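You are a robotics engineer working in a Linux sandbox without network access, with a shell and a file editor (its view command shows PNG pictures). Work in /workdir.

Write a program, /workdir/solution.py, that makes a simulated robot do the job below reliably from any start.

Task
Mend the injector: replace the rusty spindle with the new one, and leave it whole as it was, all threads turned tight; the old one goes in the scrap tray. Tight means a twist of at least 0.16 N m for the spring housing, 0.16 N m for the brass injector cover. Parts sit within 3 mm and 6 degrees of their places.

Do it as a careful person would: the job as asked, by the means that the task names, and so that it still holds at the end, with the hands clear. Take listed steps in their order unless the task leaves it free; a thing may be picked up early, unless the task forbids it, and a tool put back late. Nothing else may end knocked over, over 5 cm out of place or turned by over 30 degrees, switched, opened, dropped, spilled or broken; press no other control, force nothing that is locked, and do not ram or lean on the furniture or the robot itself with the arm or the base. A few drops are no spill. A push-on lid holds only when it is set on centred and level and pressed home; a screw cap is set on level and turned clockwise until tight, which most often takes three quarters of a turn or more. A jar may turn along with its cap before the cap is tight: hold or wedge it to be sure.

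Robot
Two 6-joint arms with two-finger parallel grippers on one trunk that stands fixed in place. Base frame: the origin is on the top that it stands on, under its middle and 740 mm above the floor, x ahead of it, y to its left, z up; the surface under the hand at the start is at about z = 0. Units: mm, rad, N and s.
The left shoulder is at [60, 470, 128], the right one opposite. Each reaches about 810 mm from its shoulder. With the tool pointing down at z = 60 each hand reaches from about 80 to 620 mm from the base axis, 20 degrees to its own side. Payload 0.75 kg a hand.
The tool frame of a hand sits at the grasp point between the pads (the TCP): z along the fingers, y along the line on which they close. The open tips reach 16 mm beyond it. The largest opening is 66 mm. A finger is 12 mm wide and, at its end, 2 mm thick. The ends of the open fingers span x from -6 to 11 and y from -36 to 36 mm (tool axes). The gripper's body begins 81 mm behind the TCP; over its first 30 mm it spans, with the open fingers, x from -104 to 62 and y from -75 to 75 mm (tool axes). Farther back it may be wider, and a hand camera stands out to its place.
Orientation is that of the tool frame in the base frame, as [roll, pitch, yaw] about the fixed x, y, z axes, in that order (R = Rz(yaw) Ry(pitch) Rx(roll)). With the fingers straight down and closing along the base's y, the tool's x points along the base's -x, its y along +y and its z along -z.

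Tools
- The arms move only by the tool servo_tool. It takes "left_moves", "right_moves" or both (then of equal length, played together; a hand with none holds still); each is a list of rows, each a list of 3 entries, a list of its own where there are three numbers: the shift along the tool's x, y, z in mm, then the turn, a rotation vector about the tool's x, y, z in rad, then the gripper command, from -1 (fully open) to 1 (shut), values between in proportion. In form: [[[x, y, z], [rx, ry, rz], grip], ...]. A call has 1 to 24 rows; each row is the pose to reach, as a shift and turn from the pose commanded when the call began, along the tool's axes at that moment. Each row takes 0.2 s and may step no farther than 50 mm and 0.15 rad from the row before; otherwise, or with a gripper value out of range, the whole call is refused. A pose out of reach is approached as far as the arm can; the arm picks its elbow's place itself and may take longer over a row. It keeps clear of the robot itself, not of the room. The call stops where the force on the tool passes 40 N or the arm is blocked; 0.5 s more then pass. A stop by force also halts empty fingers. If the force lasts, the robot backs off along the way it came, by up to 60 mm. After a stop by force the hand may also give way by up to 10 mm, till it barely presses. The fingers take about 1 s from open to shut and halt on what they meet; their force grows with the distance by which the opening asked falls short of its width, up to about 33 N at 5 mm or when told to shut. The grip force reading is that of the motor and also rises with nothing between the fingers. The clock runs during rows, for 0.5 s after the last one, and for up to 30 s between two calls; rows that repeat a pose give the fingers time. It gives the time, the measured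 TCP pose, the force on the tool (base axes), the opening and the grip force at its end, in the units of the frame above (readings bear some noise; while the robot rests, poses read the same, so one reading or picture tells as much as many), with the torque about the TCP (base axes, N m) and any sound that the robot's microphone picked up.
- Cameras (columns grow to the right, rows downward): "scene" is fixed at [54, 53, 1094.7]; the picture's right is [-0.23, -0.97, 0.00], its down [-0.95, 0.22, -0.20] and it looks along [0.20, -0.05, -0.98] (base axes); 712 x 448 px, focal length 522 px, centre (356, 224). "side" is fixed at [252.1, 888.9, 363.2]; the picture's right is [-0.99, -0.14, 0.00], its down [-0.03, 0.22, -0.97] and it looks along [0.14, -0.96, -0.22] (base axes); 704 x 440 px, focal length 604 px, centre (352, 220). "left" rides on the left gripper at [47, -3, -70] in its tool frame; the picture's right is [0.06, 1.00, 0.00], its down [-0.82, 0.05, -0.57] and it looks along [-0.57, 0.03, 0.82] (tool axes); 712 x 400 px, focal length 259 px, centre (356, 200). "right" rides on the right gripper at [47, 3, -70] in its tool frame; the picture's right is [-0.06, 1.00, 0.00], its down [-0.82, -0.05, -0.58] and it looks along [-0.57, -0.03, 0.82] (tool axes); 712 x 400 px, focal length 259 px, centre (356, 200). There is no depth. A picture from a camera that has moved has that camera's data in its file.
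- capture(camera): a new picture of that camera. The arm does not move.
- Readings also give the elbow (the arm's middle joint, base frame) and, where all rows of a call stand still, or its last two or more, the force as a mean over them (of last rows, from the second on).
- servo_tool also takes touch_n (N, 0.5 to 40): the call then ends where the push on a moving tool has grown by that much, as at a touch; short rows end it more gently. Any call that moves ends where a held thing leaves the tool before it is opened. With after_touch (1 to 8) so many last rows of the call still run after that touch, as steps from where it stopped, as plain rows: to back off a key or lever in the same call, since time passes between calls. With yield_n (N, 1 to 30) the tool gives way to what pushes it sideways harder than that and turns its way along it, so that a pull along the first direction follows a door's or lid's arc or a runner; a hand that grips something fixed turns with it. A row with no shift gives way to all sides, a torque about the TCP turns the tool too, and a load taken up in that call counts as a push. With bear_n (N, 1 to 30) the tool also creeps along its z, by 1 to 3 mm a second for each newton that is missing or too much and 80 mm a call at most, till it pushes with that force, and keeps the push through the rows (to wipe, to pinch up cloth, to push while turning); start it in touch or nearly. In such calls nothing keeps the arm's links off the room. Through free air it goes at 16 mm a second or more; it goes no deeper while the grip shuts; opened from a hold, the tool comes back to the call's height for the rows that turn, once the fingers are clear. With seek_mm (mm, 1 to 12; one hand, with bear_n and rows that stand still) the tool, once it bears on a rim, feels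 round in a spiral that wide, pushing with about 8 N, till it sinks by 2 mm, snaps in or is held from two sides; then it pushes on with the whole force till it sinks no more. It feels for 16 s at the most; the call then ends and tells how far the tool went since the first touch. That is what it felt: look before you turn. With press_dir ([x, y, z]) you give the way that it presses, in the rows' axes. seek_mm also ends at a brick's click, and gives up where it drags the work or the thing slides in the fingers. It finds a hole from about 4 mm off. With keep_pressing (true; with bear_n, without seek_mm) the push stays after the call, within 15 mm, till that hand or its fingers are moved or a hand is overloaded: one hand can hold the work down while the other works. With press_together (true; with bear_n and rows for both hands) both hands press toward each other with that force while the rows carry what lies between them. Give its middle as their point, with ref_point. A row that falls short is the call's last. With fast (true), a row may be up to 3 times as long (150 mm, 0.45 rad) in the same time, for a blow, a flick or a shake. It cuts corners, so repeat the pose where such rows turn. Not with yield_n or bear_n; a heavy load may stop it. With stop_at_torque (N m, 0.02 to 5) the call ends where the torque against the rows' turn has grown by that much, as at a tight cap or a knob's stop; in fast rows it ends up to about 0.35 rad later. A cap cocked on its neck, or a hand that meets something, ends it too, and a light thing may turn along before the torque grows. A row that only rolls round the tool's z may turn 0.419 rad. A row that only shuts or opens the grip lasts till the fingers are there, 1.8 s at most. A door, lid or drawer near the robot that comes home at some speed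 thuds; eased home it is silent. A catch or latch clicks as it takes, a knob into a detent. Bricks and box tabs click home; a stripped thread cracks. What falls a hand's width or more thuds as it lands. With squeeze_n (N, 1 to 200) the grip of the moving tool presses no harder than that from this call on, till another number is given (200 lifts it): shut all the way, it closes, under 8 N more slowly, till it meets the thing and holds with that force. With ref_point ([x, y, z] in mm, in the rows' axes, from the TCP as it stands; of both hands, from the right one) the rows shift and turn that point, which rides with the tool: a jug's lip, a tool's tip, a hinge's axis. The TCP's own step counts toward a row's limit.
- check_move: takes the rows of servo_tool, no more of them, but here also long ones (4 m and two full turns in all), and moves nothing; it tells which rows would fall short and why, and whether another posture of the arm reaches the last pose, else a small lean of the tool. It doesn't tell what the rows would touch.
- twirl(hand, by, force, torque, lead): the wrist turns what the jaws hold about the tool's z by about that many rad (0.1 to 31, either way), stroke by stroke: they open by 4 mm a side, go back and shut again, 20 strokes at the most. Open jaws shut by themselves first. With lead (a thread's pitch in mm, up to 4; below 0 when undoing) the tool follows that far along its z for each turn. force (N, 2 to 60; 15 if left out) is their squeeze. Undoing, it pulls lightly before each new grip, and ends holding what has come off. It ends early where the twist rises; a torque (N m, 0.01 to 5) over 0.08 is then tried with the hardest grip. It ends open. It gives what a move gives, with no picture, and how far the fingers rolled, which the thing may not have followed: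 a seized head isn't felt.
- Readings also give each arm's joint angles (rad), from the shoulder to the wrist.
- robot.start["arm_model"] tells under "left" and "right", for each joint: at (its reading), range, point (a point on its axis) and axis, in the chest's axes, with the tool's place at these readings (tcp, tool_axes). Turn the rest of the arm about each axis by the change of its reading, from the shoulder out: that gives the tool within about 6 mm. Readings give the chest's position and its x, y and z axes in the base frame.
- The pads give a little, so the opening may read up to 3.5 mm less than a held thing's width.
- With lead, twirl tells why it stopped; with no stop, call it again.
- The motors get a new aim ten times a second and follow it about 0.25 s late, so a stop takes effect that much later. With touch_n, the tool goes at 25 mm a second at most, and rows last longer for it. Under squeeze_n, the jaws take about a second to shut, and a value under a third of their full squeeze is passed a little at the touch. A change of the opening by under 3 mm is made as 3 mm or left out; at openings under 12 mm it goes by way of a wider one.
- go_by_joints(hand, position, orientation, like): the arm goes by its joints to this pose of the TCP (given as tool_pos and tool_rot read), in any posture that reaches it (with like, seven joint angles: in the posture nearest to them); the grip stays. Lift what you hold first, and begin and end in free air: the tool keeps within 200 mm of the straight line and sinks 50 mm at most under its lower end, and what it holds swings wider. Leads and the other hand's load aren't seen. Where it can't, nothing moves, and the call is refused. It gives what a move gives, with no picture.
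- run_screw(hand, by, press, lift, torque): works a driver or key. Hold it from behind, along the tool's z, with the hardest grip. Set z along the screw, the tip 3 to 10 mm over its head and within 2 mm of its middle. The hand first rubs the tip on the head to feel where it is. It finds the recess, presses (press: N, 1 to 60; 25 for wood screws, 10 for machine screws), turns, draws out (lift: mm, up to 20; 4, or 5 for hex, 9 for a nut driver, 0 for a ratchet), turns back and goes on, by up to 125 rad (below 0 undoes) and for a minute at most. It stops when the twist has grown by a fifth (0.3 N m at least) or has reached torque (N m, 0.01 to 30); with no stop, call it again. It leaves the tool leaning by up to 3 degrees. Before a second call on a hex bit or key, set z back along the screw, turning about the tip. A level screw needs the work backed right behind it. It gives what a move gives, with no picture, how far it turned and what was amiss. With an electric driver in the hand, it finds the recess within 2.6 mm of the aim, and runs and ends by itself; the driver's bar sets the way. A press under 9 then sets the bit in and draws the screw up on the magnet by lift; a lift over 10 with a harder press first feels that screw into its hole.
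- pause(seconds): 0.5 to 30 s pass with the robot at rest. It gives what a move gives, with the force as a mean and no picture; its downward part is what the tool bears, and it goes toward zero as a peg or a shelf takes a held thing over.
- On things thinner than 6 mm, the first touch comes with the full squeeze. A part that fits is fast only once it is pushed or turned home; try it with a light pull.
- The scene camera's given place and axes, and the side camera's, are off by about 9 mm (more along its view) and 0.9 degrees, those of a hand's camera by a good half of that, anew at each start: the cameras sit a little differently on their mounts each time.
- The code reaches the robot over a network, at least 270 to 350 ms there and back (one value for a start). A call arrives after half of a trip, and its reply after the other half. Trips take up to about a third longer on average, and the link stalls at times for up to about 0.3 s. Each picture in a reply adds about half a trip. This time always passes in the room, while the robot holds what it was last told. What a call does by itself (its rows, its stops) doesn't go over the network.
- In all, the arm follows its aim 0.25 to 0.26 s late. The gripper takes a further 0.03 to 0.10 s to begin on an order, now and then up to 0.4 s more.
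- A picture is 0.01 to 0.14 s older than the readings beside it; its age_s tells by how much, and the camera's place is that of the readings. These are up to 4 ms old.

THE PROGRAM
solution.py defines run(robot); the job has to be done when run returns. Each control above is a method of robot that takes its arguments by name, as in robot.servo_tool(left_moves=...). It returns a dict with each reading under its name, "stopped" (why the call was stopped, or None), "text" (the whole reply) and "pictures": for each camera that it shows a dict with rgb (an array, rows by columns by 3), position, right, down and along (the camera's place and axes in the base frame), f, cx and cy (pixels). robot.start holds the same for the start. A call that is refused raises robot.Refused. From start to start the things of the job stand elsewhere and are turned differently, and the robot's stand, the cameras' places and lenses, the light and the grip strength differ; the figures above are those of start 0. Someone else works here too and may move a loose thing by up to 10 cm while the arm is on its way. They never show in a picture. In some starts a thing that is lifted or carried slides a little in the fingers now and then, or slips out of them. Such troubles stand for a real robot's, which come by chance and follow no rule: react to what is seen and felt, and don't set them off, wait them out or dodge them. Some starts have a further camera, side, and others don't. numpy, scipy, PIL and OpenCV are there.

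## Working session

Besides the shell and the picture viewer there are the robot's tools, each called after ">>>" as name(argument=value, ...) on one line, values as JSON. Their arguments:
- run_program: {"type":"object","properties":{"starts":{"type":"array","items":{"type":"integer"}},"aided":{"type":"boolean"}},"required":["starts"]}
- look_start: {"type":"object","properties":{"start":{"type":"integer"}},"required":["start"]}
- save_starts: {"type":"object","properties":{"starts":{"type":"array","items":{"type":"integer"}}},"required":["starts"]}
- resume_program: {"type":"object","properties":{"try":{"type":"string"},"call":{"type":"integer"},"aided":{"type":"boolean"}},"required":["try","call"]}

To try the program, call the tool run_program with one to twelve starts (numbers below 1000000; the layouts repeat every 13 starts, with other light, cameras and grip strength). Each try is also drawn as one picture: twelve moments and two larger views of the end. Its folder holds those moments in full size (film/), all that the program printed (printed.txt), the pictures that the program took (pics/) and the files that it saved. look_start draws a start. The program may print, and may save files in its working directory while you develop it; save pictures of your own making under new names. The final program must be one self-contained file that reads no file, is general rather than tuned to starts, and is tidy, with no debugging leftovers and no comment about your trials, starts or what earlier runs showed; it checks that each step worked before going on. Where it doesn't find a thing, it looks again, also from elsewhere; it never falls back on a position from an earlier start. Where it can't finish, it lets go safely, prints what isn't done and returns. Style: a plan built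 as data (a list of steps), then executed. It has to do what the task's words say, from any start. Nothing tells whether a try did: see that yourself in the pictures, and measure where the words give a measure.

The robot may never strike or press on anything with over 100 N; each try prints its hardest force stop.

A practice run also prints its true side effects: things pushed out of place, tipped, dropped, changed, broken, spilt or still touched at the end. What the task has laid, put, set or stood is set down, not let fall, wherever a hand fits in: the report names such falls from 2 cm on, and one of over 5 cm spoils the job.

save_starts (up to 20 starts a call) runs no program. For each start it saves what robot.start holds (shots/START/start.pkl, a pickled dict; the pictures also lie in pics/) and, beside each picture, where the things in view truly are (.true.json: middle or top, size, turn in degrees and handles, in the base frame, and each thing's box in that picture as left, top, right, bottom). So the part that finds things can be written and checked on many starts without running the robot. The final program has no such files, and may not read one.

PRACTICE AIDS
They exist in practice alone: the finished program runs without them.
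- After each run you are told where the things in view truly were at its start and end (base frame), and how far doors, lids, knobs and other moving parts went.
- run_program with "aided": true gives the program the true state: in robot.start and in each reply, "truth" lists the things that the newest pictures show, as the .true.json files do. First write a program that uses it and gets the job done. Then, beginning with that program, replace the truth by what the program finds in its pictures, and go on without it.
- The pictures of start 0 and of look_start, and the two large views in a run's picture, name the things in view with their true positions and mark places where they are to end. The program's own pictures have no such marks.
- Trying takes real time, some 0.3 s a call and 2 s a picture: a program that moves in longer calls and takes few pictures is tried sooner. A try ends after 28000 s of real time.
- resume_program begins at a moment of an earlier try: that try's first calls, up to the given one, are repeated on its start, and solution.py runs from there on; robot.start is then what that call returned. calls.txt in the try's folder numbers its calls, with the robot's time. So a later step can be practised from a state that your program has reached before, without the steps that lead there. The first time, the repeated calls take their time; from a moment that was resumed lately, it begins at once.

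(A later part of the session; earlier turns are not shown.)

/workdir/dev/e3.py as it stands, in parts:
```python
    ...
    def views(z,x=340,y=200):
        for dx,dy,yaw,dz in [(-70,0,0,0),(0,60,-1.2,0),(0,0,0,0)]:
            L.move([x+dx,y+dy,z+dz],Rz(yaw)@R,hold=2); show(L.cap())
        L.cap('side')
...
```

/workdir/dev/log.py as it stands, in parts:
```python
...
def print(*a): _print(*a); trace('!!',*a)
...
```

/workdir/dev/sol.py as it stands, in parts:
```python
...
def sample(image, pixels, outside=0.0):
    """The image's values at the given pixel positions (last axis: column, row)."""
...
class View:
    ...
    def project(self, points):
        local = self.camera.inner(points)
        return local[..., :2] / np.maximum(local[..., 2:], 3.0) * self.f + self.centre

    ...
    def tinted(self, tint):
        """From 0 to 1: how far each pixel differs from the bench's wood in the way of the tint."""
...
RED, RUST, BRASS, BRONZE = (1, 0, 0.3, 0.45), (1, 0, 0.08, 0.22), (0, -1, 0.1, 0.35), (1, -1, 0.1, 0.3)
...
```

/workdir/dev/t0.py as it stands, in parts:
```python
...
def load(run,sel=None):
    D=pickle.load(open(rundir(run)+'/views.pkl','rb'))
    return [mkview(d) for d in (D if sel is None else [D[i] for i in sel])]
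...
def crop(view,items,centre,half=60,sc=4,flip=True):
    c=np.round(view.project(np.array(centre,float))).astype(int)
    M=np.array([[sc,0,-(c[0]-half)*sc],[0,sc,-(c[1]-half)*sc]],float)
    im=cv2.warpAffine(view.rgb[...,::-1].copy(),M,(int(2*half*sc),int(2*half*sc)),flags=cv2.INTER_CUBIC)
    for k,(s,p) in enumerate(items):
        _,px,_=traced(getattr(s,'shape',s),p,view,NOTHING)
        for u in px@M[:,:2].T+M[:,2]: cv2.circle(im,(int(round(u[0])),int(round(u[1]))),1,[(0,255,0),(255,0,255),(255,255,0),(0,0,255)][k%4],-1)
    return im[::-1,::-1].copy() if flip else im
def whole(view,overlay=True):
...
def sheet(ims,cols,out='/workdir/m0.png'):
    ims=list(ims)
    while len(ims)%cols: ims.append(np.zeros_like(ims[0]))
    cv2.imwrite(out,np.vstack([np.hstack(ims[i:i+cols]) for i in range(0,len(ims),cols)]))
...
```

```bash
cd /workdir && cut -c1-220 runs/016_start0/log.txt | grep -v '\[view' | sed -n '/lay the rusty/,$p'; echo; cut -c1-260 runs/016_start3/log.txt | grep -v '\[view' | head -50
```

```text
== lay the rusty spindle in the scrap tray 0 473.10
  way left (54, np.float64(0.44999999999999996), np.float64(6.011899474588556)) [-0.75  0.47  1.3  -0.03  1.83  0.02]
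refit rusty spindle [345.57 205.72  63.7 ] [-0.22  0.15 -0.3 ] 0.81 786
  way left (54, np.float64(0.44999999999999996), np.float64(6.040427851606577)) [-0.75  0.47  1.31 -0.03  1.83  0.02]
refit rusty spindle [345.93 206.04  63.71] [0.36 0.32 0.  ] 0.76 234
refit rusty spindle [345.65 206.27  63.69] [-0.27  0.23 -0.02] 0.80 222
closed rusty spindle 8.50 | true [  0.   1. 102.] tilt 0
measure rusty spindle [-20.79   1.27  56.94] [-0.53 -0.84  0.  ] [0.76, 0.52] 78
refit scrap tray [438.9  -13.81   0.11] [-0.19  0.95  0.65] 0.91 358
measure rusty spindle [-20.87   1.7   58.76] [-0.2   0.61 -0.  ] [0.78, 0.78] 81
measure rusty spindle [-21.1    2.42  59.95] [-0.57  0.22 -0.  ] [0.75, 0.74] 78
down rusty spindle [ 0.47 -1.06 -1.75] | true [  89. -219.   20.] tilt 69
   ~moved 555.70 rusty spindle [430.0, -19.0, 20.0] -> [431.0, -15.0, 14.0] 98 tool [438.37   6.78  33.7 ]
refit rusty spindle [437.46 -44.88  19.59] [-1.87  6.99 -0.68] 0.63 1013
== fit the new spindle 0 576.40
  way left (54, np.float64(0.0), np.float64(1.1805091644144092)) [-0.96  0.28  1.75 -0.04  1.12 -1.23]
refit new spindle [292.51 133.84  -0.22] [-0.11  0.12  0.18] 0.74 805
  way left (54, np.float64(0.0), np.float64(1.1738790166717439)) [-0.96  0.28  1.75 -0.04  1.12 -1.23]
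refit new spindle [292.12 134.13  -0.18] [-0.4   0.29  0.03] 0.77 269
refit new spindle [292.03 134.2   -0.08] [-0.08  0.07  0.1 ] 0.76 287
closed new spindle 8.80 | true [-54. -69.  38.] tilt 1
measure new spindle [ 3.47  1.07 65.08] [-0.27  0.15 -0.  ] [0.77, 0.77] 157
measure new spindle [ 3.63  0.69 64.38] [ 0.24 -0.26 -0.  ] [0.79, 0.8] 157
measure new spindle [ 3.74  0.64 64.28] [ 0.07  0.03 -0.  ] [0.75, 0.75] 158
stand [ 0.25  0.   -0.84]
aligned new spindle [-0.54  0.5  31.78] | true [  0.   0. 133.] tilt 1
  want 90.00 [-0.24  0.52 87.36]
  want 80.00 [-0.01  0.72 80.97]
  want 70.00 [-0.33  0.55 68.3 ]
  want 61.00 [ 0.64 -0.08 64.58]
measure new spindle [ 3.67  0.36 63.55] [ 0.26 -0.4   0.  ] [0.77, 0.77] 133
inserted new spindle [ 0.   -0.28  1.22] [-0.01  0.01  1.  ] | true [  0.  -1. 102.] tilt 0
refit new spindle [345.96 205.17  64.21] [ 0.17 -0.39  0.21] 0.69 787
== fit the spring 0 668.60
  way left (12.5, np.float64(0.0), np.float64(5.7764130111685645)) [-0.66  0.71  1.17 -0.04  1.27  0.11]
refit blue pressure spring [472.91 146.77   0.23] [-0.13 -0.25  0.23] 0.89 590
  way left (12.5, np.float64(0.0), np.float64(5.6892977608340365)) [-0.66  0.71  1.17 -0.04  1.27  0.11]
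refit blue pressure spring [472.98 147.1    0.22] [ 0.07  0.33 -0.01] 0.89 196
refit blue pressure spring [472.81 147.04   0.07] [-0.17 -0.06 -0.15] 0.86 196
closed blue pressure spring 18.20 | true [126. -61.  13.] tilt 0
measure blue pressure spring [ 0.72  0.82 25.9 ] [ 1.   -1.13 -0.  ] [0.8, 0.72] 149
measure blue pressure spring [ 1.23  0.76 25.48] [ 0.12  0.5  -0.  ] [0.81, 0.81] 149
measure blue pressure spring [ 1.37  0.74 25.32] [-0.03  0.12  0.  ] [0.81, 0.8] 149
stand [ 0.24  0.02 -1.1 ]
aligned blue pressure spring [-0.36  0.06 37.4 ] | true [ -2.   0. 157.] tilt 2
  want 135.00 [  0.24  -1.57 136.16]
  want 125.00 [  0.13  -0.12 127.69]
  want 115.00 [  0.49   0.46 117.39]
  want 102.00 [  0.34  -0.35 103.57]
measure blue pressure spring [ 0.99  0.95 26.08] [-1.31  0.13  0.  ] [0.77, 0.77] 125
inserted blue pressure spring [ 0.59 -0.49 -1.99] [-0.02 -0.02  1.  ] | true [ -1.   0. 118.] tilt 1
refit blue pressure spring [344.91 205.34 104.49] [-0.88 -0.23 -0.51] 0.79 557
== fit the collar 0 759.50
  way left (7.5, np.float64(0.0), np.float64(7.409401817555908)) [-0.26  0.36  1.8  -0.04  0.99 -0.  ]
refit bronze spring collar [455.06 364.98   0.15] [-0.   -0.16  0.14] 0.84 467
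  way left (7.5, np.float64(0.0), np.float64(7.345347239617526)) [-0.26  0.36  1.8  -0.04  0.99 -0.  ]
refit bronze spring collar [455.09 365.04   0.11] [ 0.03  0.06 -0.04] 0.87 155
refit bronze spring collar [455.17 365.11  -0.01] [ 0.08  0.07 -0.12] 0.80 156
closed bronze spring collar 19.50 | true [112. 159.   6.] tilt 0
measure bronze spring collar [ 2.49  1.   20.97] [-0.26 -0.69  0.  ] [0.83, 0.83] 117
measure bronze spring collar [ 2.69  0.79 20.57] [ 0.35  0.17 -0.  ] [0.75, 0.75] 112
measure bronze spring collar [ 2.5   0.63 20.87] [ 0.34 -0.22  0.  ] [0.77, 0.77] 110
stand [ 0.13  0.07 -0.58]
aligned bronze spring collar [-0.18 -0.25 10.93] | true [ -1.   0. 148.] tilt 1
  want 135.00 [  0.47  -0.14 135.04]
  want 127.00 [  0.33  -0.83 128.56]
measure bronze spring collar [ 1.99  0.72 21.46] [ 0.53 -1.15 -0.  ] [0.83, 0.83] 113
inserted bronze spring collar [ 0.17 -1.19 -1.92] [-0.01  0.02  1.  ] | true [ -1.   0. 136.] tilt 1
refit bronze spring collar [344.93 205.31 129.91] [-0.86 -0.25 -0.09] 0.76 468
== fit the spring housing 0 838.20
  way left (47, np.float64(0.0), np.float64(1.8504414094627717)) [-0.35  0.01  2.2  -0.04  0.95 -0.1 ]
refit spring housing [345.71 363.91  -0.17] [-0.23 -0.19 -0.17] 0.64 695
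  way left (47, np.float64(0.0), np.float64(1.8513196321844148)) [-0.35  0.01  2.2  -0.04  0.95 -0.1 ]
refit spring housing [346.06 364.06  -0.24] [ 0.35  0.15 -0.07] 0.77 231
refit spring housing [346.05 364.13  -0.16] [-0.01  0.07  0.08] 0.74 212
closed spring housing 35.20 | true [  2. 159.  32.] tilt 0
measure spring housing [-0.21  0.78 50.27] [-0.17 -0.25 -0.  ] [0.77, 0.78] 145
measure spring housing [-0.25  0.84 51.14] [-0.27  0.67  0.  ] [0.67, 0.67] 144
measure spring housing [-0.16  0.96 51.33] [-0.16  0.28  0.  ] [0.69, 0.69] 144
stand [ 0.13  0.11 -1.06]
aligned spring housing [-0.09  0.06 54.39] | true [ -1.   1. 177.] tilt 1
  want 137.00 [  1.21   0.5  138.86]
  want 127.00 [  1.04   0.27 130.87]
  want 117.00 [  0.75  -0.74 121.16]
  want 107.00 [  0.59  -0.77 110.46]
  want 97.00 [  1.5   -0.35 100.71]
  want 86.00 [ 0.57 -0.35 90.52]
measure spring housing [-0.03  0.8  50.61] [ 0.28 -0.61  0.  ] [0.68, 0.69] 143
inserted spring housing [-0.3  -0.39  2.4 ] [-0.01  0.02  1.  ] | true [ -1.   1. 124.] tilt 2
   ~moved 902.20 spring housing [339.0, 201.0, 124.0] -> [340.0, 200.0, 121.0] 0 tool [344.96 206.13 141.64]
refit spring housing [345.86 205.42  88.8 ] [ 0.07 -0.14 -0.2 ] 0.68 694
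== tighten the spring housing 0 924.20
refit spring housing [345.87 205.39  88.64] [ 0.   -0.03 -0.16] 0.67 694
refit spring housing [346.18 205.35  88.64] [ 0.31 -0.04 -0.  ] 0.71 232
refit spring housing [346.16 205.63  88.58] [-0.02  0.29 -0.06] 0.70 216
closed spring housing 34.80 | true [  0.   0. 121.] tilt 0
stroke 2.99 None -0.09 [346.33 205.28 139.06]
closed spring housing 35.00 | true [  0.   0. 120.] tilt 0
stroke 5.97 None -0.09 [346.13 204.99 138.54]
closed spring housing 35.20 | true [  0.   0. 119.] tilt 0
stroke 8.96 None -0.06 [346.13 205.08 138.05]
closed spring housing 34.80 | true [  0.   0. 119.] tilt 0
stroke 11.95 None -0.02 [346.22 204.99 137.04]
closed spring housing 35.20 | true [  0.   0. 118.] tilt 0
stroke 14.94 None -0.10 [346.43 205.39 136.86]
closed spring housing 35.00 | true [  0.   0. 117.] tilt 0
stroke 17.92 None -0.10 [346.04 204.88 136.55]
closed spring housing 35.20 | true [  0.   0. 116.] tilt 0
   ~reply 1027.20 stopped in row 7 (left hand): the torque grew by the amount asked; the commanded pose is now the measured one ['stopped in row 7 (left hand): the torque grew by the amount asked; the commanded pose is n
stroke 18.75 stopped in row 7 (left hand): the torque grew by the amount asked; the commanded pose is now the measured one 0.14 [345.63 205.3  136.93]
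snug -0.67 0.02 -0.01
snug -0.67 0.03 -0.10
snug -0.68 0.04 -0.23
snug -0.67 0.05 -0.37
refit spring housing [345.91 205.62  84.17] [0.12 0.06 0.17] 0.68 693
== fit the cover 0 1054.50
  way left (61, np.float64(0.0), np.float64(2.2603868936803613)) [-0.48  0.5   1.41 -0.04  1.25  0.03]
refit brass injector cover [484.72 246.2   -0.61] [-0.44 -0.43 -0.49] 0.69 682
  way left (61, np.float64(0.0), np.float64(2.2598486010231884)) [-0.48  0.5   1.41 -0.04  1.24  0.03]
refit brass injector cover [485.01 246.37  -0.85] [ 0.29  0.17 -0.23] 0.76 228
refit brass injector cover [485.03 246.14  -1.02] [ 0.02 -0.23 -0.17] 0.74 212
closed brass injector cover 47.20 | true [139.  39.  40.] tilt 0
measure brass injector cover [-0.69  0.73 63.17] [ 0.07  0.01 -0.  ] [0.75, 0.75] 159
measure brass injector cover [-0.65  0.74 63.13] [0.01 0.03 0.  ] [0.68, 0.68] 158
measure brass injector cover [-0.49  0.7  62.56] [ 0.07 -0.11 -0.  ] [0.68, 0.68] 157
stand [ 0.33  0.1  -1.48]
aligned brass injector cover [-0.09 -0.25 71.98] | true [ -1.   0. 192.] tilt 1
  want 144.00 [  0.68   0.01 141.01]
  want 134.00 [  1.29  -0.88 134.73]
  want 124.00 [  1.04  -1.46 126.66]
  want 114.00 [  1.36  -0.39 115.68]
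  want 104.00 [  0.04  -0.79 104.61]
  want 94.00 [-0.11 -0.08 94.2 ]
  want 84.00 [ 0.44 -0.46 85.1 ]
  want 76.00 [ 1.2  -0.27 78.11]
measure brass injector cover [-0.25  0.52 63.09] [0.15 0.12 0.  ] [0.72, 0.72] 159
inserted brass injector cover [ 0.26 -0.07 -1.02] [ 0. -0.  1.] | true [  0.   0. 119.] tilt 0
refit brass injector cover [345.8  205.47  78.13] [ 0.01 -0.09 -0.87] 0.75 684
== tighten the cover 0 1153.60
refit brass injector cover [345.78 205.23  78.28] [-0.02 -0.24  0.15] 0.75 684
refit brass injector cover [346.23 205.59  78.25] [ 0.44  0.36 -0.03] 0.81 227
refit brass injector cover [346.35 205.03  78.27] [ 0.12 -0.56  0.02] 0.74 212
closed brass injector cover 47.00 | true [  0.   0. 119.] tilt 0
stroke 2.99 None -0.06 [345.82 204.93 139.92]
closed brass injector cover 47.00 | true [  0.   0. 118.] tilt 0
stroke 5.98 None -0.09 [345.93 205.03 138.63]
closed brass injector cover 47.50 | true [  0.   0. 117.] tilt 0
stroke 8.97 None -0.03 [345.92 205.14 137.61]
closed brass injector cover 46.50 | true [  0.   0. 117.] tilt 0
stroke 11.96 None -0.11 [346.12 204.94 137.01]
closed brass injector cover 47.50 | true [  0.   0. 116.] tilt 0
stroke 14.95 None -0.07 [345.82 205.05 136.69]
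closed brass injector cover 47.20 | true [  0.   0. 115.] tilt 0
stroke 17.94 None -0.08 [346.31 205.46 136.  ]
closed brass injector cover 47.20 | true [  0.   0. 114.] tilt 0
   ~reply 1259.10 stopped in row 8 (left hand): the torque grew by the amount asked; the commanded pose is now the measured one ['stopped in row 8 (left hand): the torque grew by the amount asked; the commanded pose is n
stroke 18.83 stopped in row 8 (left hand): the torque grew by the amount asked; the commanded pose is now the measured one 0.18 [346.52 204.96 136.2 ]
snug -0.61 0.01 0.11
snug -0.61 0.02 -0.07
snug -0.61 0.03 -0.21
snug -0.61 0.04 -0.35
snug -0.60 0.04 -0.38
refit brass injector cover [345.68 205.38  73.96] [-0.11 -0.19 -0.04] 0.76 683
== withdraw the hand 0 1287.60
!! The injector is mended.
end 1295.30 410.59

== survey the bench 0 0.00
calibrate 48 2296 0.53 [   0.21  -10.96    5.11 -120.03   -7.02   -2.89   -3.19   -7.7    -0.6    -0.38   -0.65    0.13   -7.97    1.3     0.      0.  ]
search leaflet [(array([344., 152., 133.]), 0.52, 0.51), (array([408., 360., 134.]), 0.63, 0.6), (array([375., 257., 134.]), 0.78, 0.75)]
search scrap tray [(array([195., -70.,  17.]), 0.6, 0.58), (array([210., -87.,  15.]), 0.9, 0.86), (array([210., -86.,  16.]), 0.89, 0.86)]
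search brass injector cover [(array([ 426., -307.,  115.]), 0.24, 0.23), (array([ 429., -231.,  115.]), 0.26, 0.25), (array([127., 179., 113.]), 0.27, 0.26)]
calibrate 108 6161 0.39 [-17.26  -2.28  -3.14 -72.89 -22.08 -60.52  -2.18   8.53  -1.88  -1.45   1.04   9.58  -4.81  -0.93 -40.01  -7.77]
search leaflet [(array([344., 152., 133.]), 0.46, 0.45), (array([408., 359., 134.]), 0.57, 0.55), (array([376., 255., 133.]), 0.72, 0.7)]
search scrap tray [(array([195., -72.,  14.]), 0.56, 0.55), (array([195., -72.,  14.]), 0.56, 0.55), (array([210., -87.,  15.]), 0.88, 0.87)]
search brass injector cover [(array([ 409., -278.,  114.]), 0.2, np.float32(0.19)), (array([126., 183., 114.]), 0.23, 0.23), (array([126., 138., 115.]), 0.72, 0.71)]
!! Trouble in the step 'survey the bench': the injector is nowhere to be seen
== survey the bench 1 85.40
search leaflet [(array([408., 359., 133.]), 0.57, 0.55), (array([344., 152., 133.]), 0.46, 0.45), (array([376., 255., 133.]), 0.72, 0.7)]
search scrap tray [(array([195., -72.,  14.]), 0.56, 0.55), (array([210., -87.,  15.]), 0.88, 0.87), (array([210., -87.,  15.]), 0.88, 0.87)]
search brass injector cover [(array([ 409., -278.,  114.]), 0.2, np.float32(0.19)), (array([126., 183., 114.]), 0.23, 0.23), (array([126., 138., 115.]), 0.72, 0.71)]
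search injector [(array([127., 138.,  48.]), 0.69, 0.68), (array([127., 138.,  48.]), 0.69, 0.68), (array([127., 138.,  48.]), 0.69, 0.68)]
search spindle block [(array([ 91., -28.,  16.]), 0.47, 0.46), (array([ 89., -90.,  16.]), 0.5, 0.48), (array([ 89., -62.,  15.]), 0.88, 0.86)]
calibrate 202 8589 0.55 [  -2.15   -9.6    -1.22 -116.22   -0.33   -3.19   -2.78  -10.53   -0.69    0.49   -0.31    2.47   -9.59    9.04    0.7    -1.97]
refit leaflet [376.28 255.51  -0.11] [ 0.37  0.37 -0.88] 0.77 1975
refit scrap tray [210.42 -87.37   1.72] [-0.01 -0.03  0.65] 0.88 2725
refit brass injector cover [127.33 137.73  74.85] [ 0.96 -0.76 -0.06] 0.73 4107
refit injector [127.31 137.66   0.89] [ 0.65 -0.66  0.13] 0.66 5534
refit spindle block [ 89.65 -62.34   0.52] [ 0.33 -0.12  0.37] 0.86 2462
search new spindle [(array([-71.,  -8.,   9.]), 0.29, 0.28), (array([-54., -29.,  38.]), 0.37, 0.35), (array([140.,  59.,  38.]), 0.7, 0.7)]
== find the new spindle 0 154.80
refit new spindle [140.22  58.91   0.37] [-0.09  0.18 -0.15] 0.84 778
== unscrew the cover and set it aside 0 185.90
refit brass injector cover [127.11 137.68  74.57] [-0.22 -0.05 -0.27] 0.76 574
!! Trouble in the step 'unscrew the cover and set it aside': the brass injector cover is out of reach
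== unscrew the cover and set it aside 1 200.00
refit brass injector cover [127.21 137.67  74.53] [ 0.11 -0.01 -0.04] 0.77 572
!! Trouble in the step 'unscrew the cover and set it aside': the brass injector cover is out of reach
== unscrew the cover and set it aside 2 212.50
refit brass injector cover [126.96 137.63  74.73] [-0.25 -0.04  0.2 ] 0.77 573
!! Trouble in the step 'unscrew the cover and set it aside': the brass injector cover is out of reach
== unscrew the cover and set it aside 3 224.90
refit brass injector cover [127.03 137.69  74.62] [ 0.06  0.05 -0.11] 0.75 577
!! Trouble in the step 'unscrew the cover and set it aside': the brass injector cover is out of reach
== unscrew the cover and set it aside 4 237.10
refit brass injector cover [127.11 137.59  74.8 ] [ 0.08 -0.09  0.18] 0.76 573
!! Trouble in the step 'unscrew the cover and set it aside': the brass injector cover is out of reach
== unscrew the cover and set it aside 5 249.40
refit brass injector cover [126.96 137.67  74.49] [-0.15  0.07 -0.31] 0.78 572
!! Trouble in the step 'unscrew the cover and set it aside': the brass injector cover is out of reach
!! Not done: unscrew the cover and set it aside; unscrew the spring housing and set it aside; set the collar aside; set the spring aside; lay the rusty spindle in the scrap tray; fit the new spindle; fit the spring; fit the collar; fit the spring housing; tigh
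end 261.60 109.11
```

View /workdir/runs/016_start0/film.png

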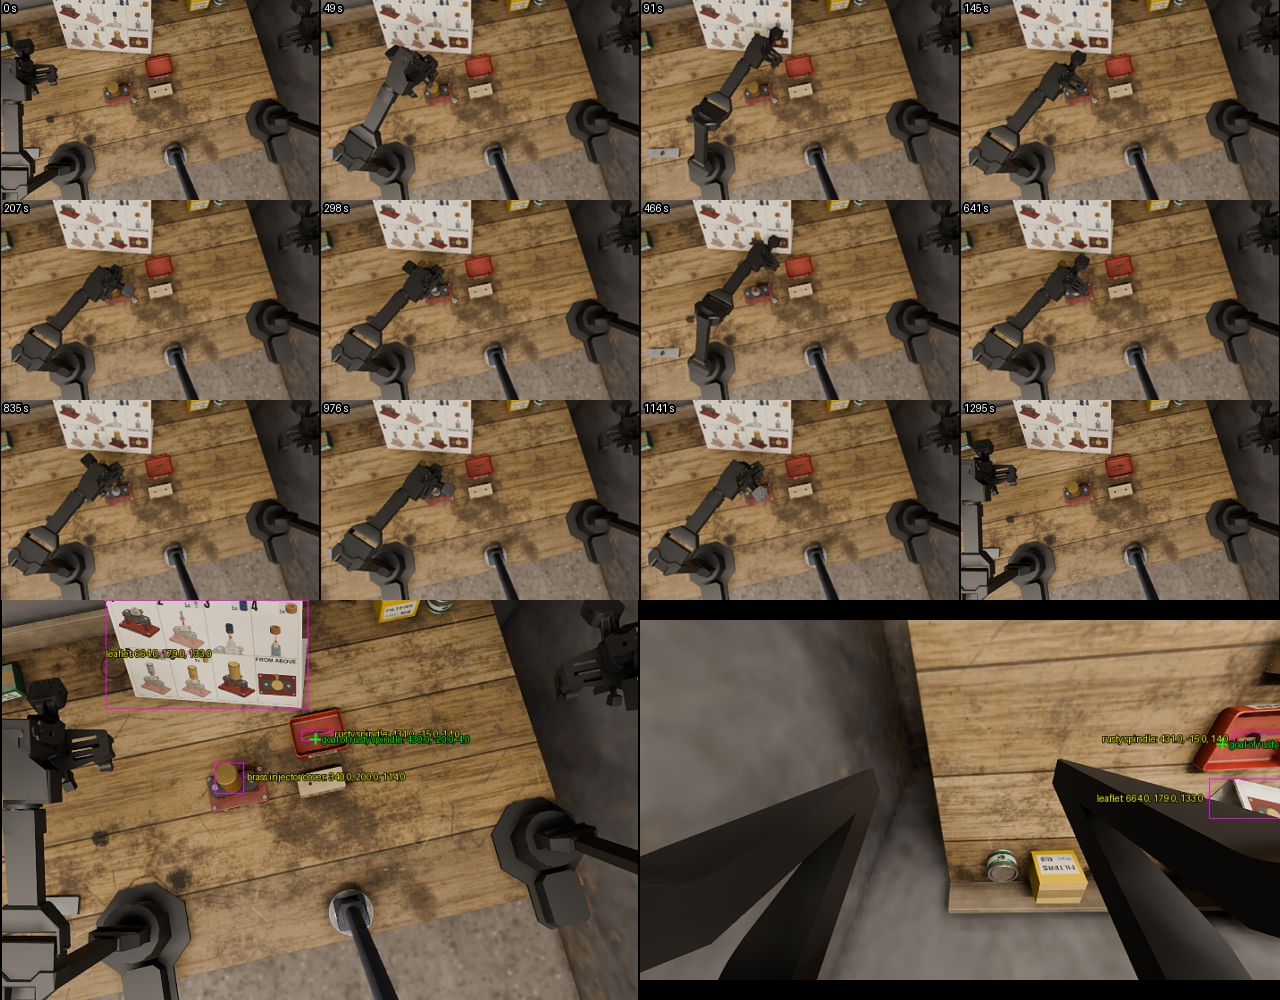

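```bash
cd /workdir/dev && cat > t11.py <<'EOF'
from t0 import *
V=load(sys.argv[1],range(11))
P=load(sys.argv[1],[40])[0]
for v in V: v.arm.wood=P.arm.wood
ims=[]
for v in V:
    v.poses=P.poses; a=whole(v); t=v.tinted(BRASS)[::-1,::-1]; a[...,0]=np.maximum(a[...,0],t*255); ims.append(a)
sheet(ims,3)
EOF
python3 t11.py 016_start3
```

```text
(no output)
```

View /workdir/m0.png

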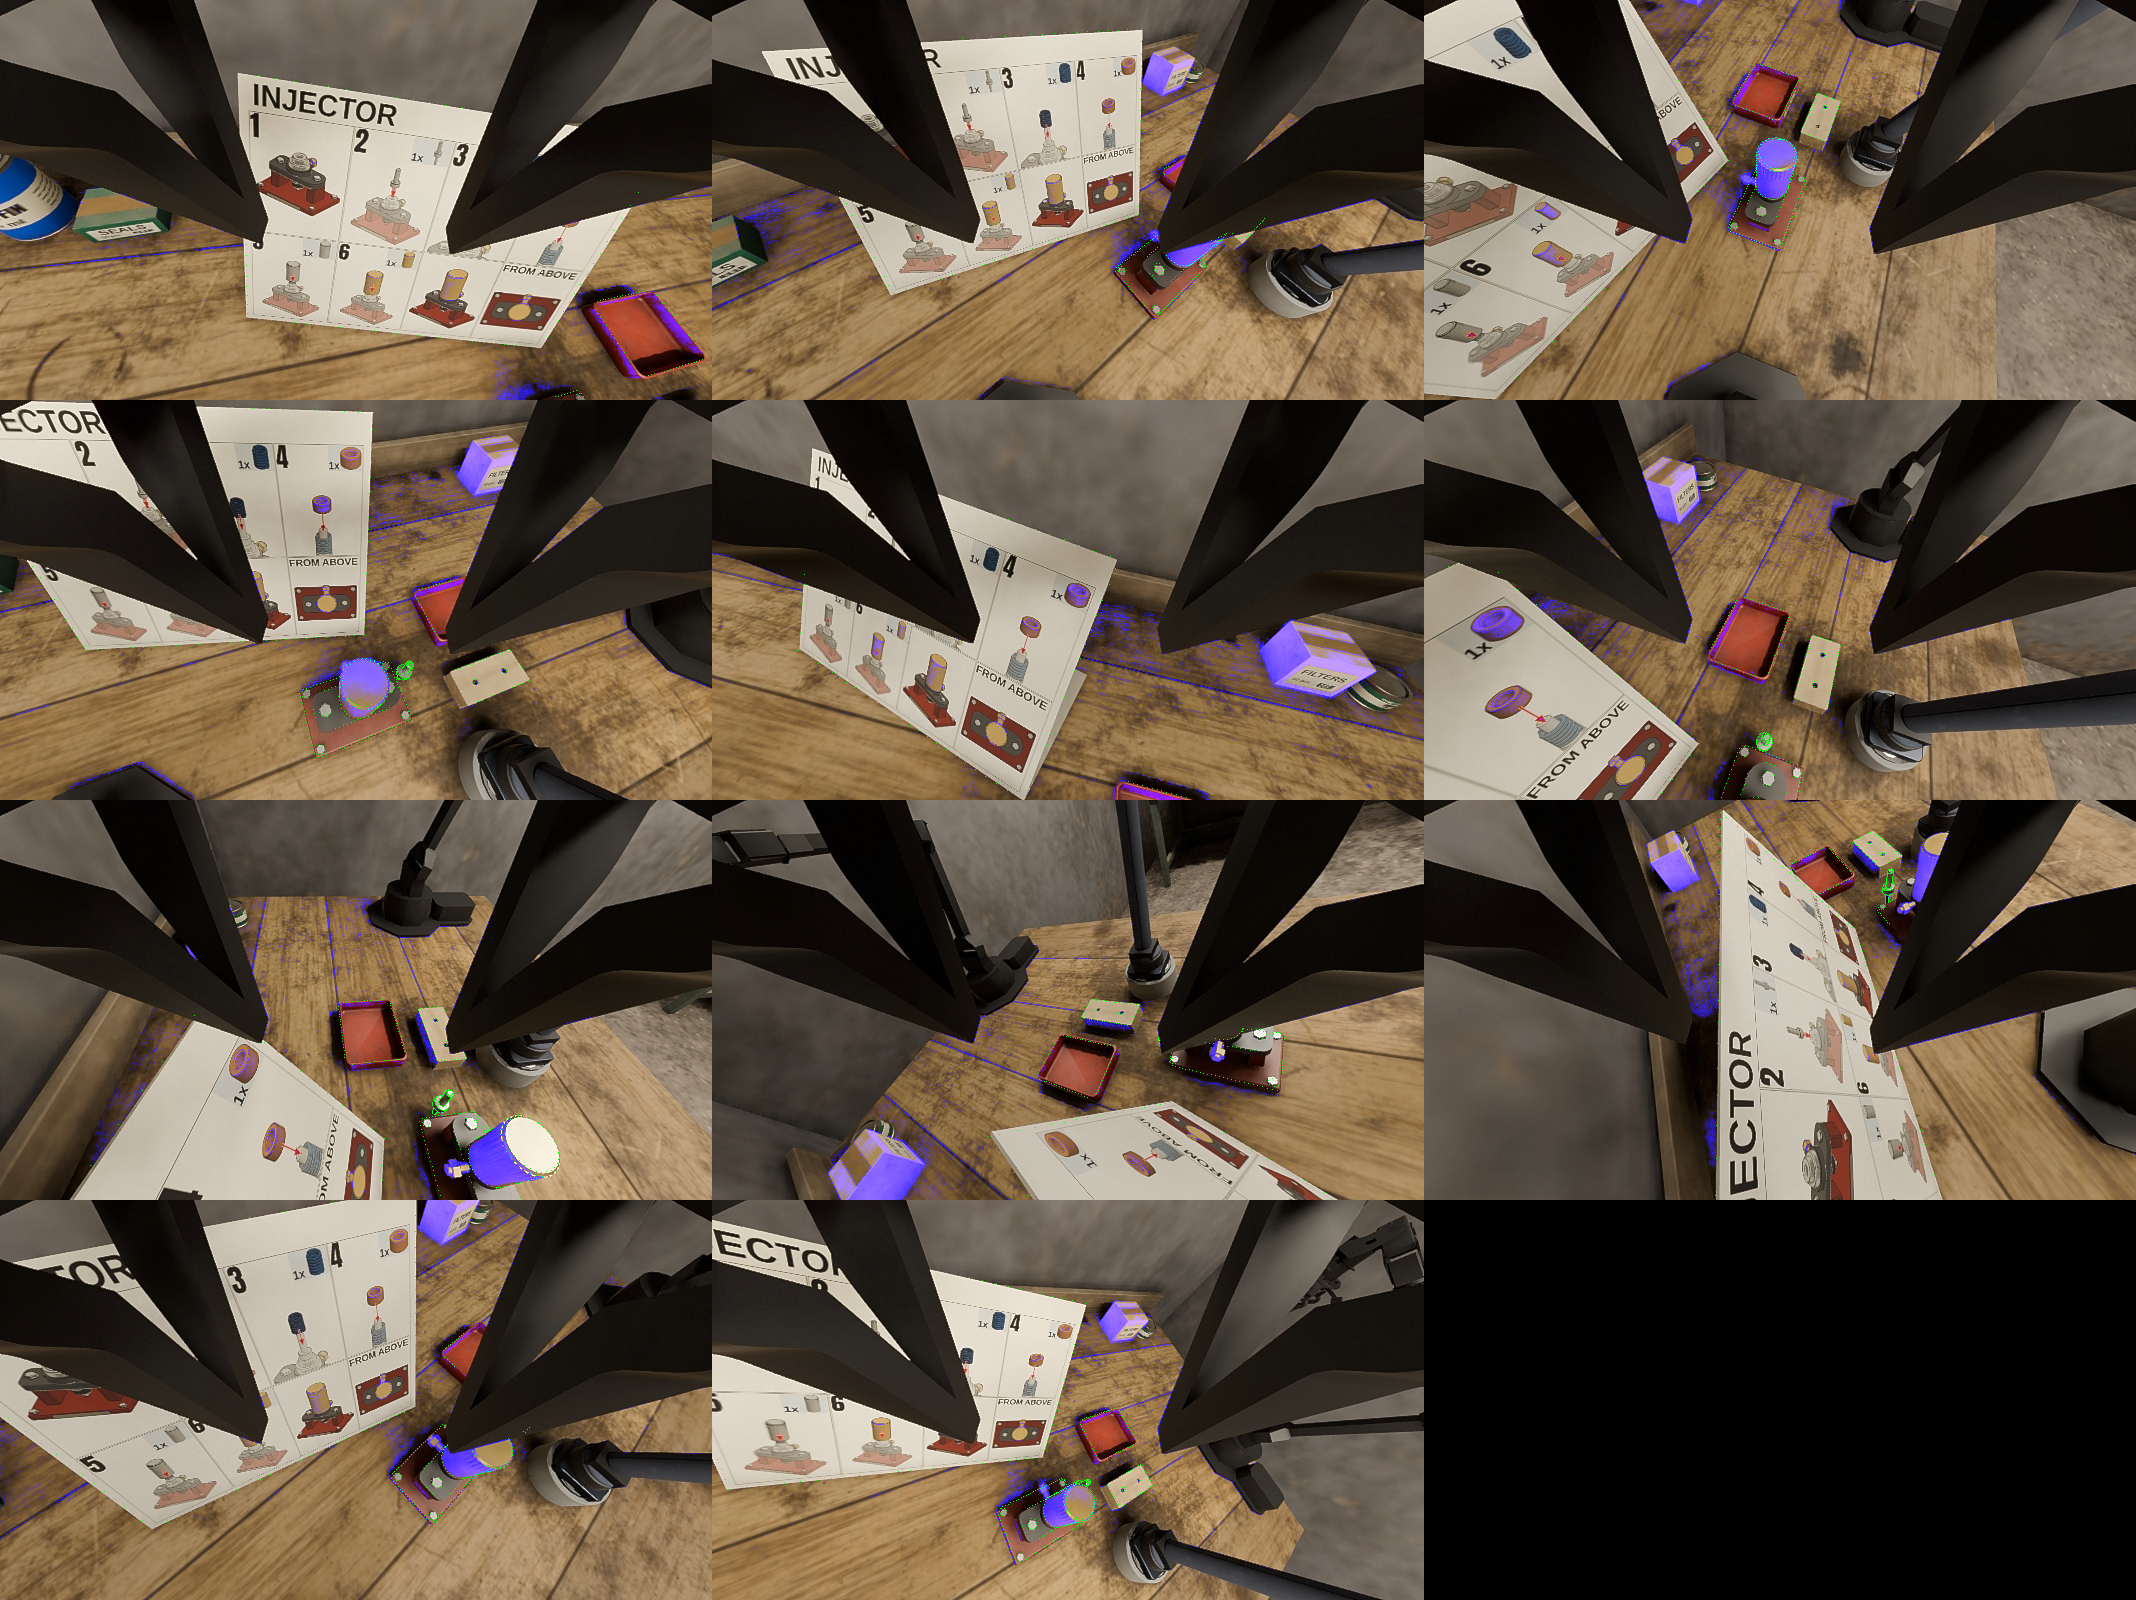

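```bash
cd /workdir/dev && python3 - <<'EOF'
from t0 import *
D=pickle.load(open('/workdir/runs/016_start0/views.pkl','rb'))
ids=[i for i,d in enumerate(D) if d['tag'].startswith('lay')][-3:]
V=load('016_start0',ids); ims=[]
for v in V:
    ims.append(crop(v,[],[438,-10,10],80,3))
for v in V:
    r,g,b=np.moveaxis(np.log((v.rgb+8.)/(v.arm.wood+8)),-1,0)
    v.rgb=np.clip(np.dstack([(r-g)*200,(r-g)*200,(r-g)*200]),0,255).astype(np.uint8); ims.append(crop(v,[],[438,-10,10],80,3))
    px=v.project(np.array([[440,-25,12],[440,0,12],[415,-10,4],[460,20,4]])); print(sample((r-g).astype(np.float32),px),sample((b-g).astype(np.float32),px),sample(g.astype(np.float32),px))
sheet(ims,3)
EOF
```

```text
[0.59 0.28 0.5  0.43] [-0.3  -0.09  0.08  0.15] [-1.22 -0.51 -0.45 -0.35]
[0.16 0.24 0.54 0.63] [ 0.03 -0.04  0.05  0.01] [-0.42 -0.44 -0.44 -0.89]
[0.55 0.24 0.34 0.22] [-0.22 -0.05  0.16  0.24] [-1.17 -0.61 -0.27 -0.07]
```

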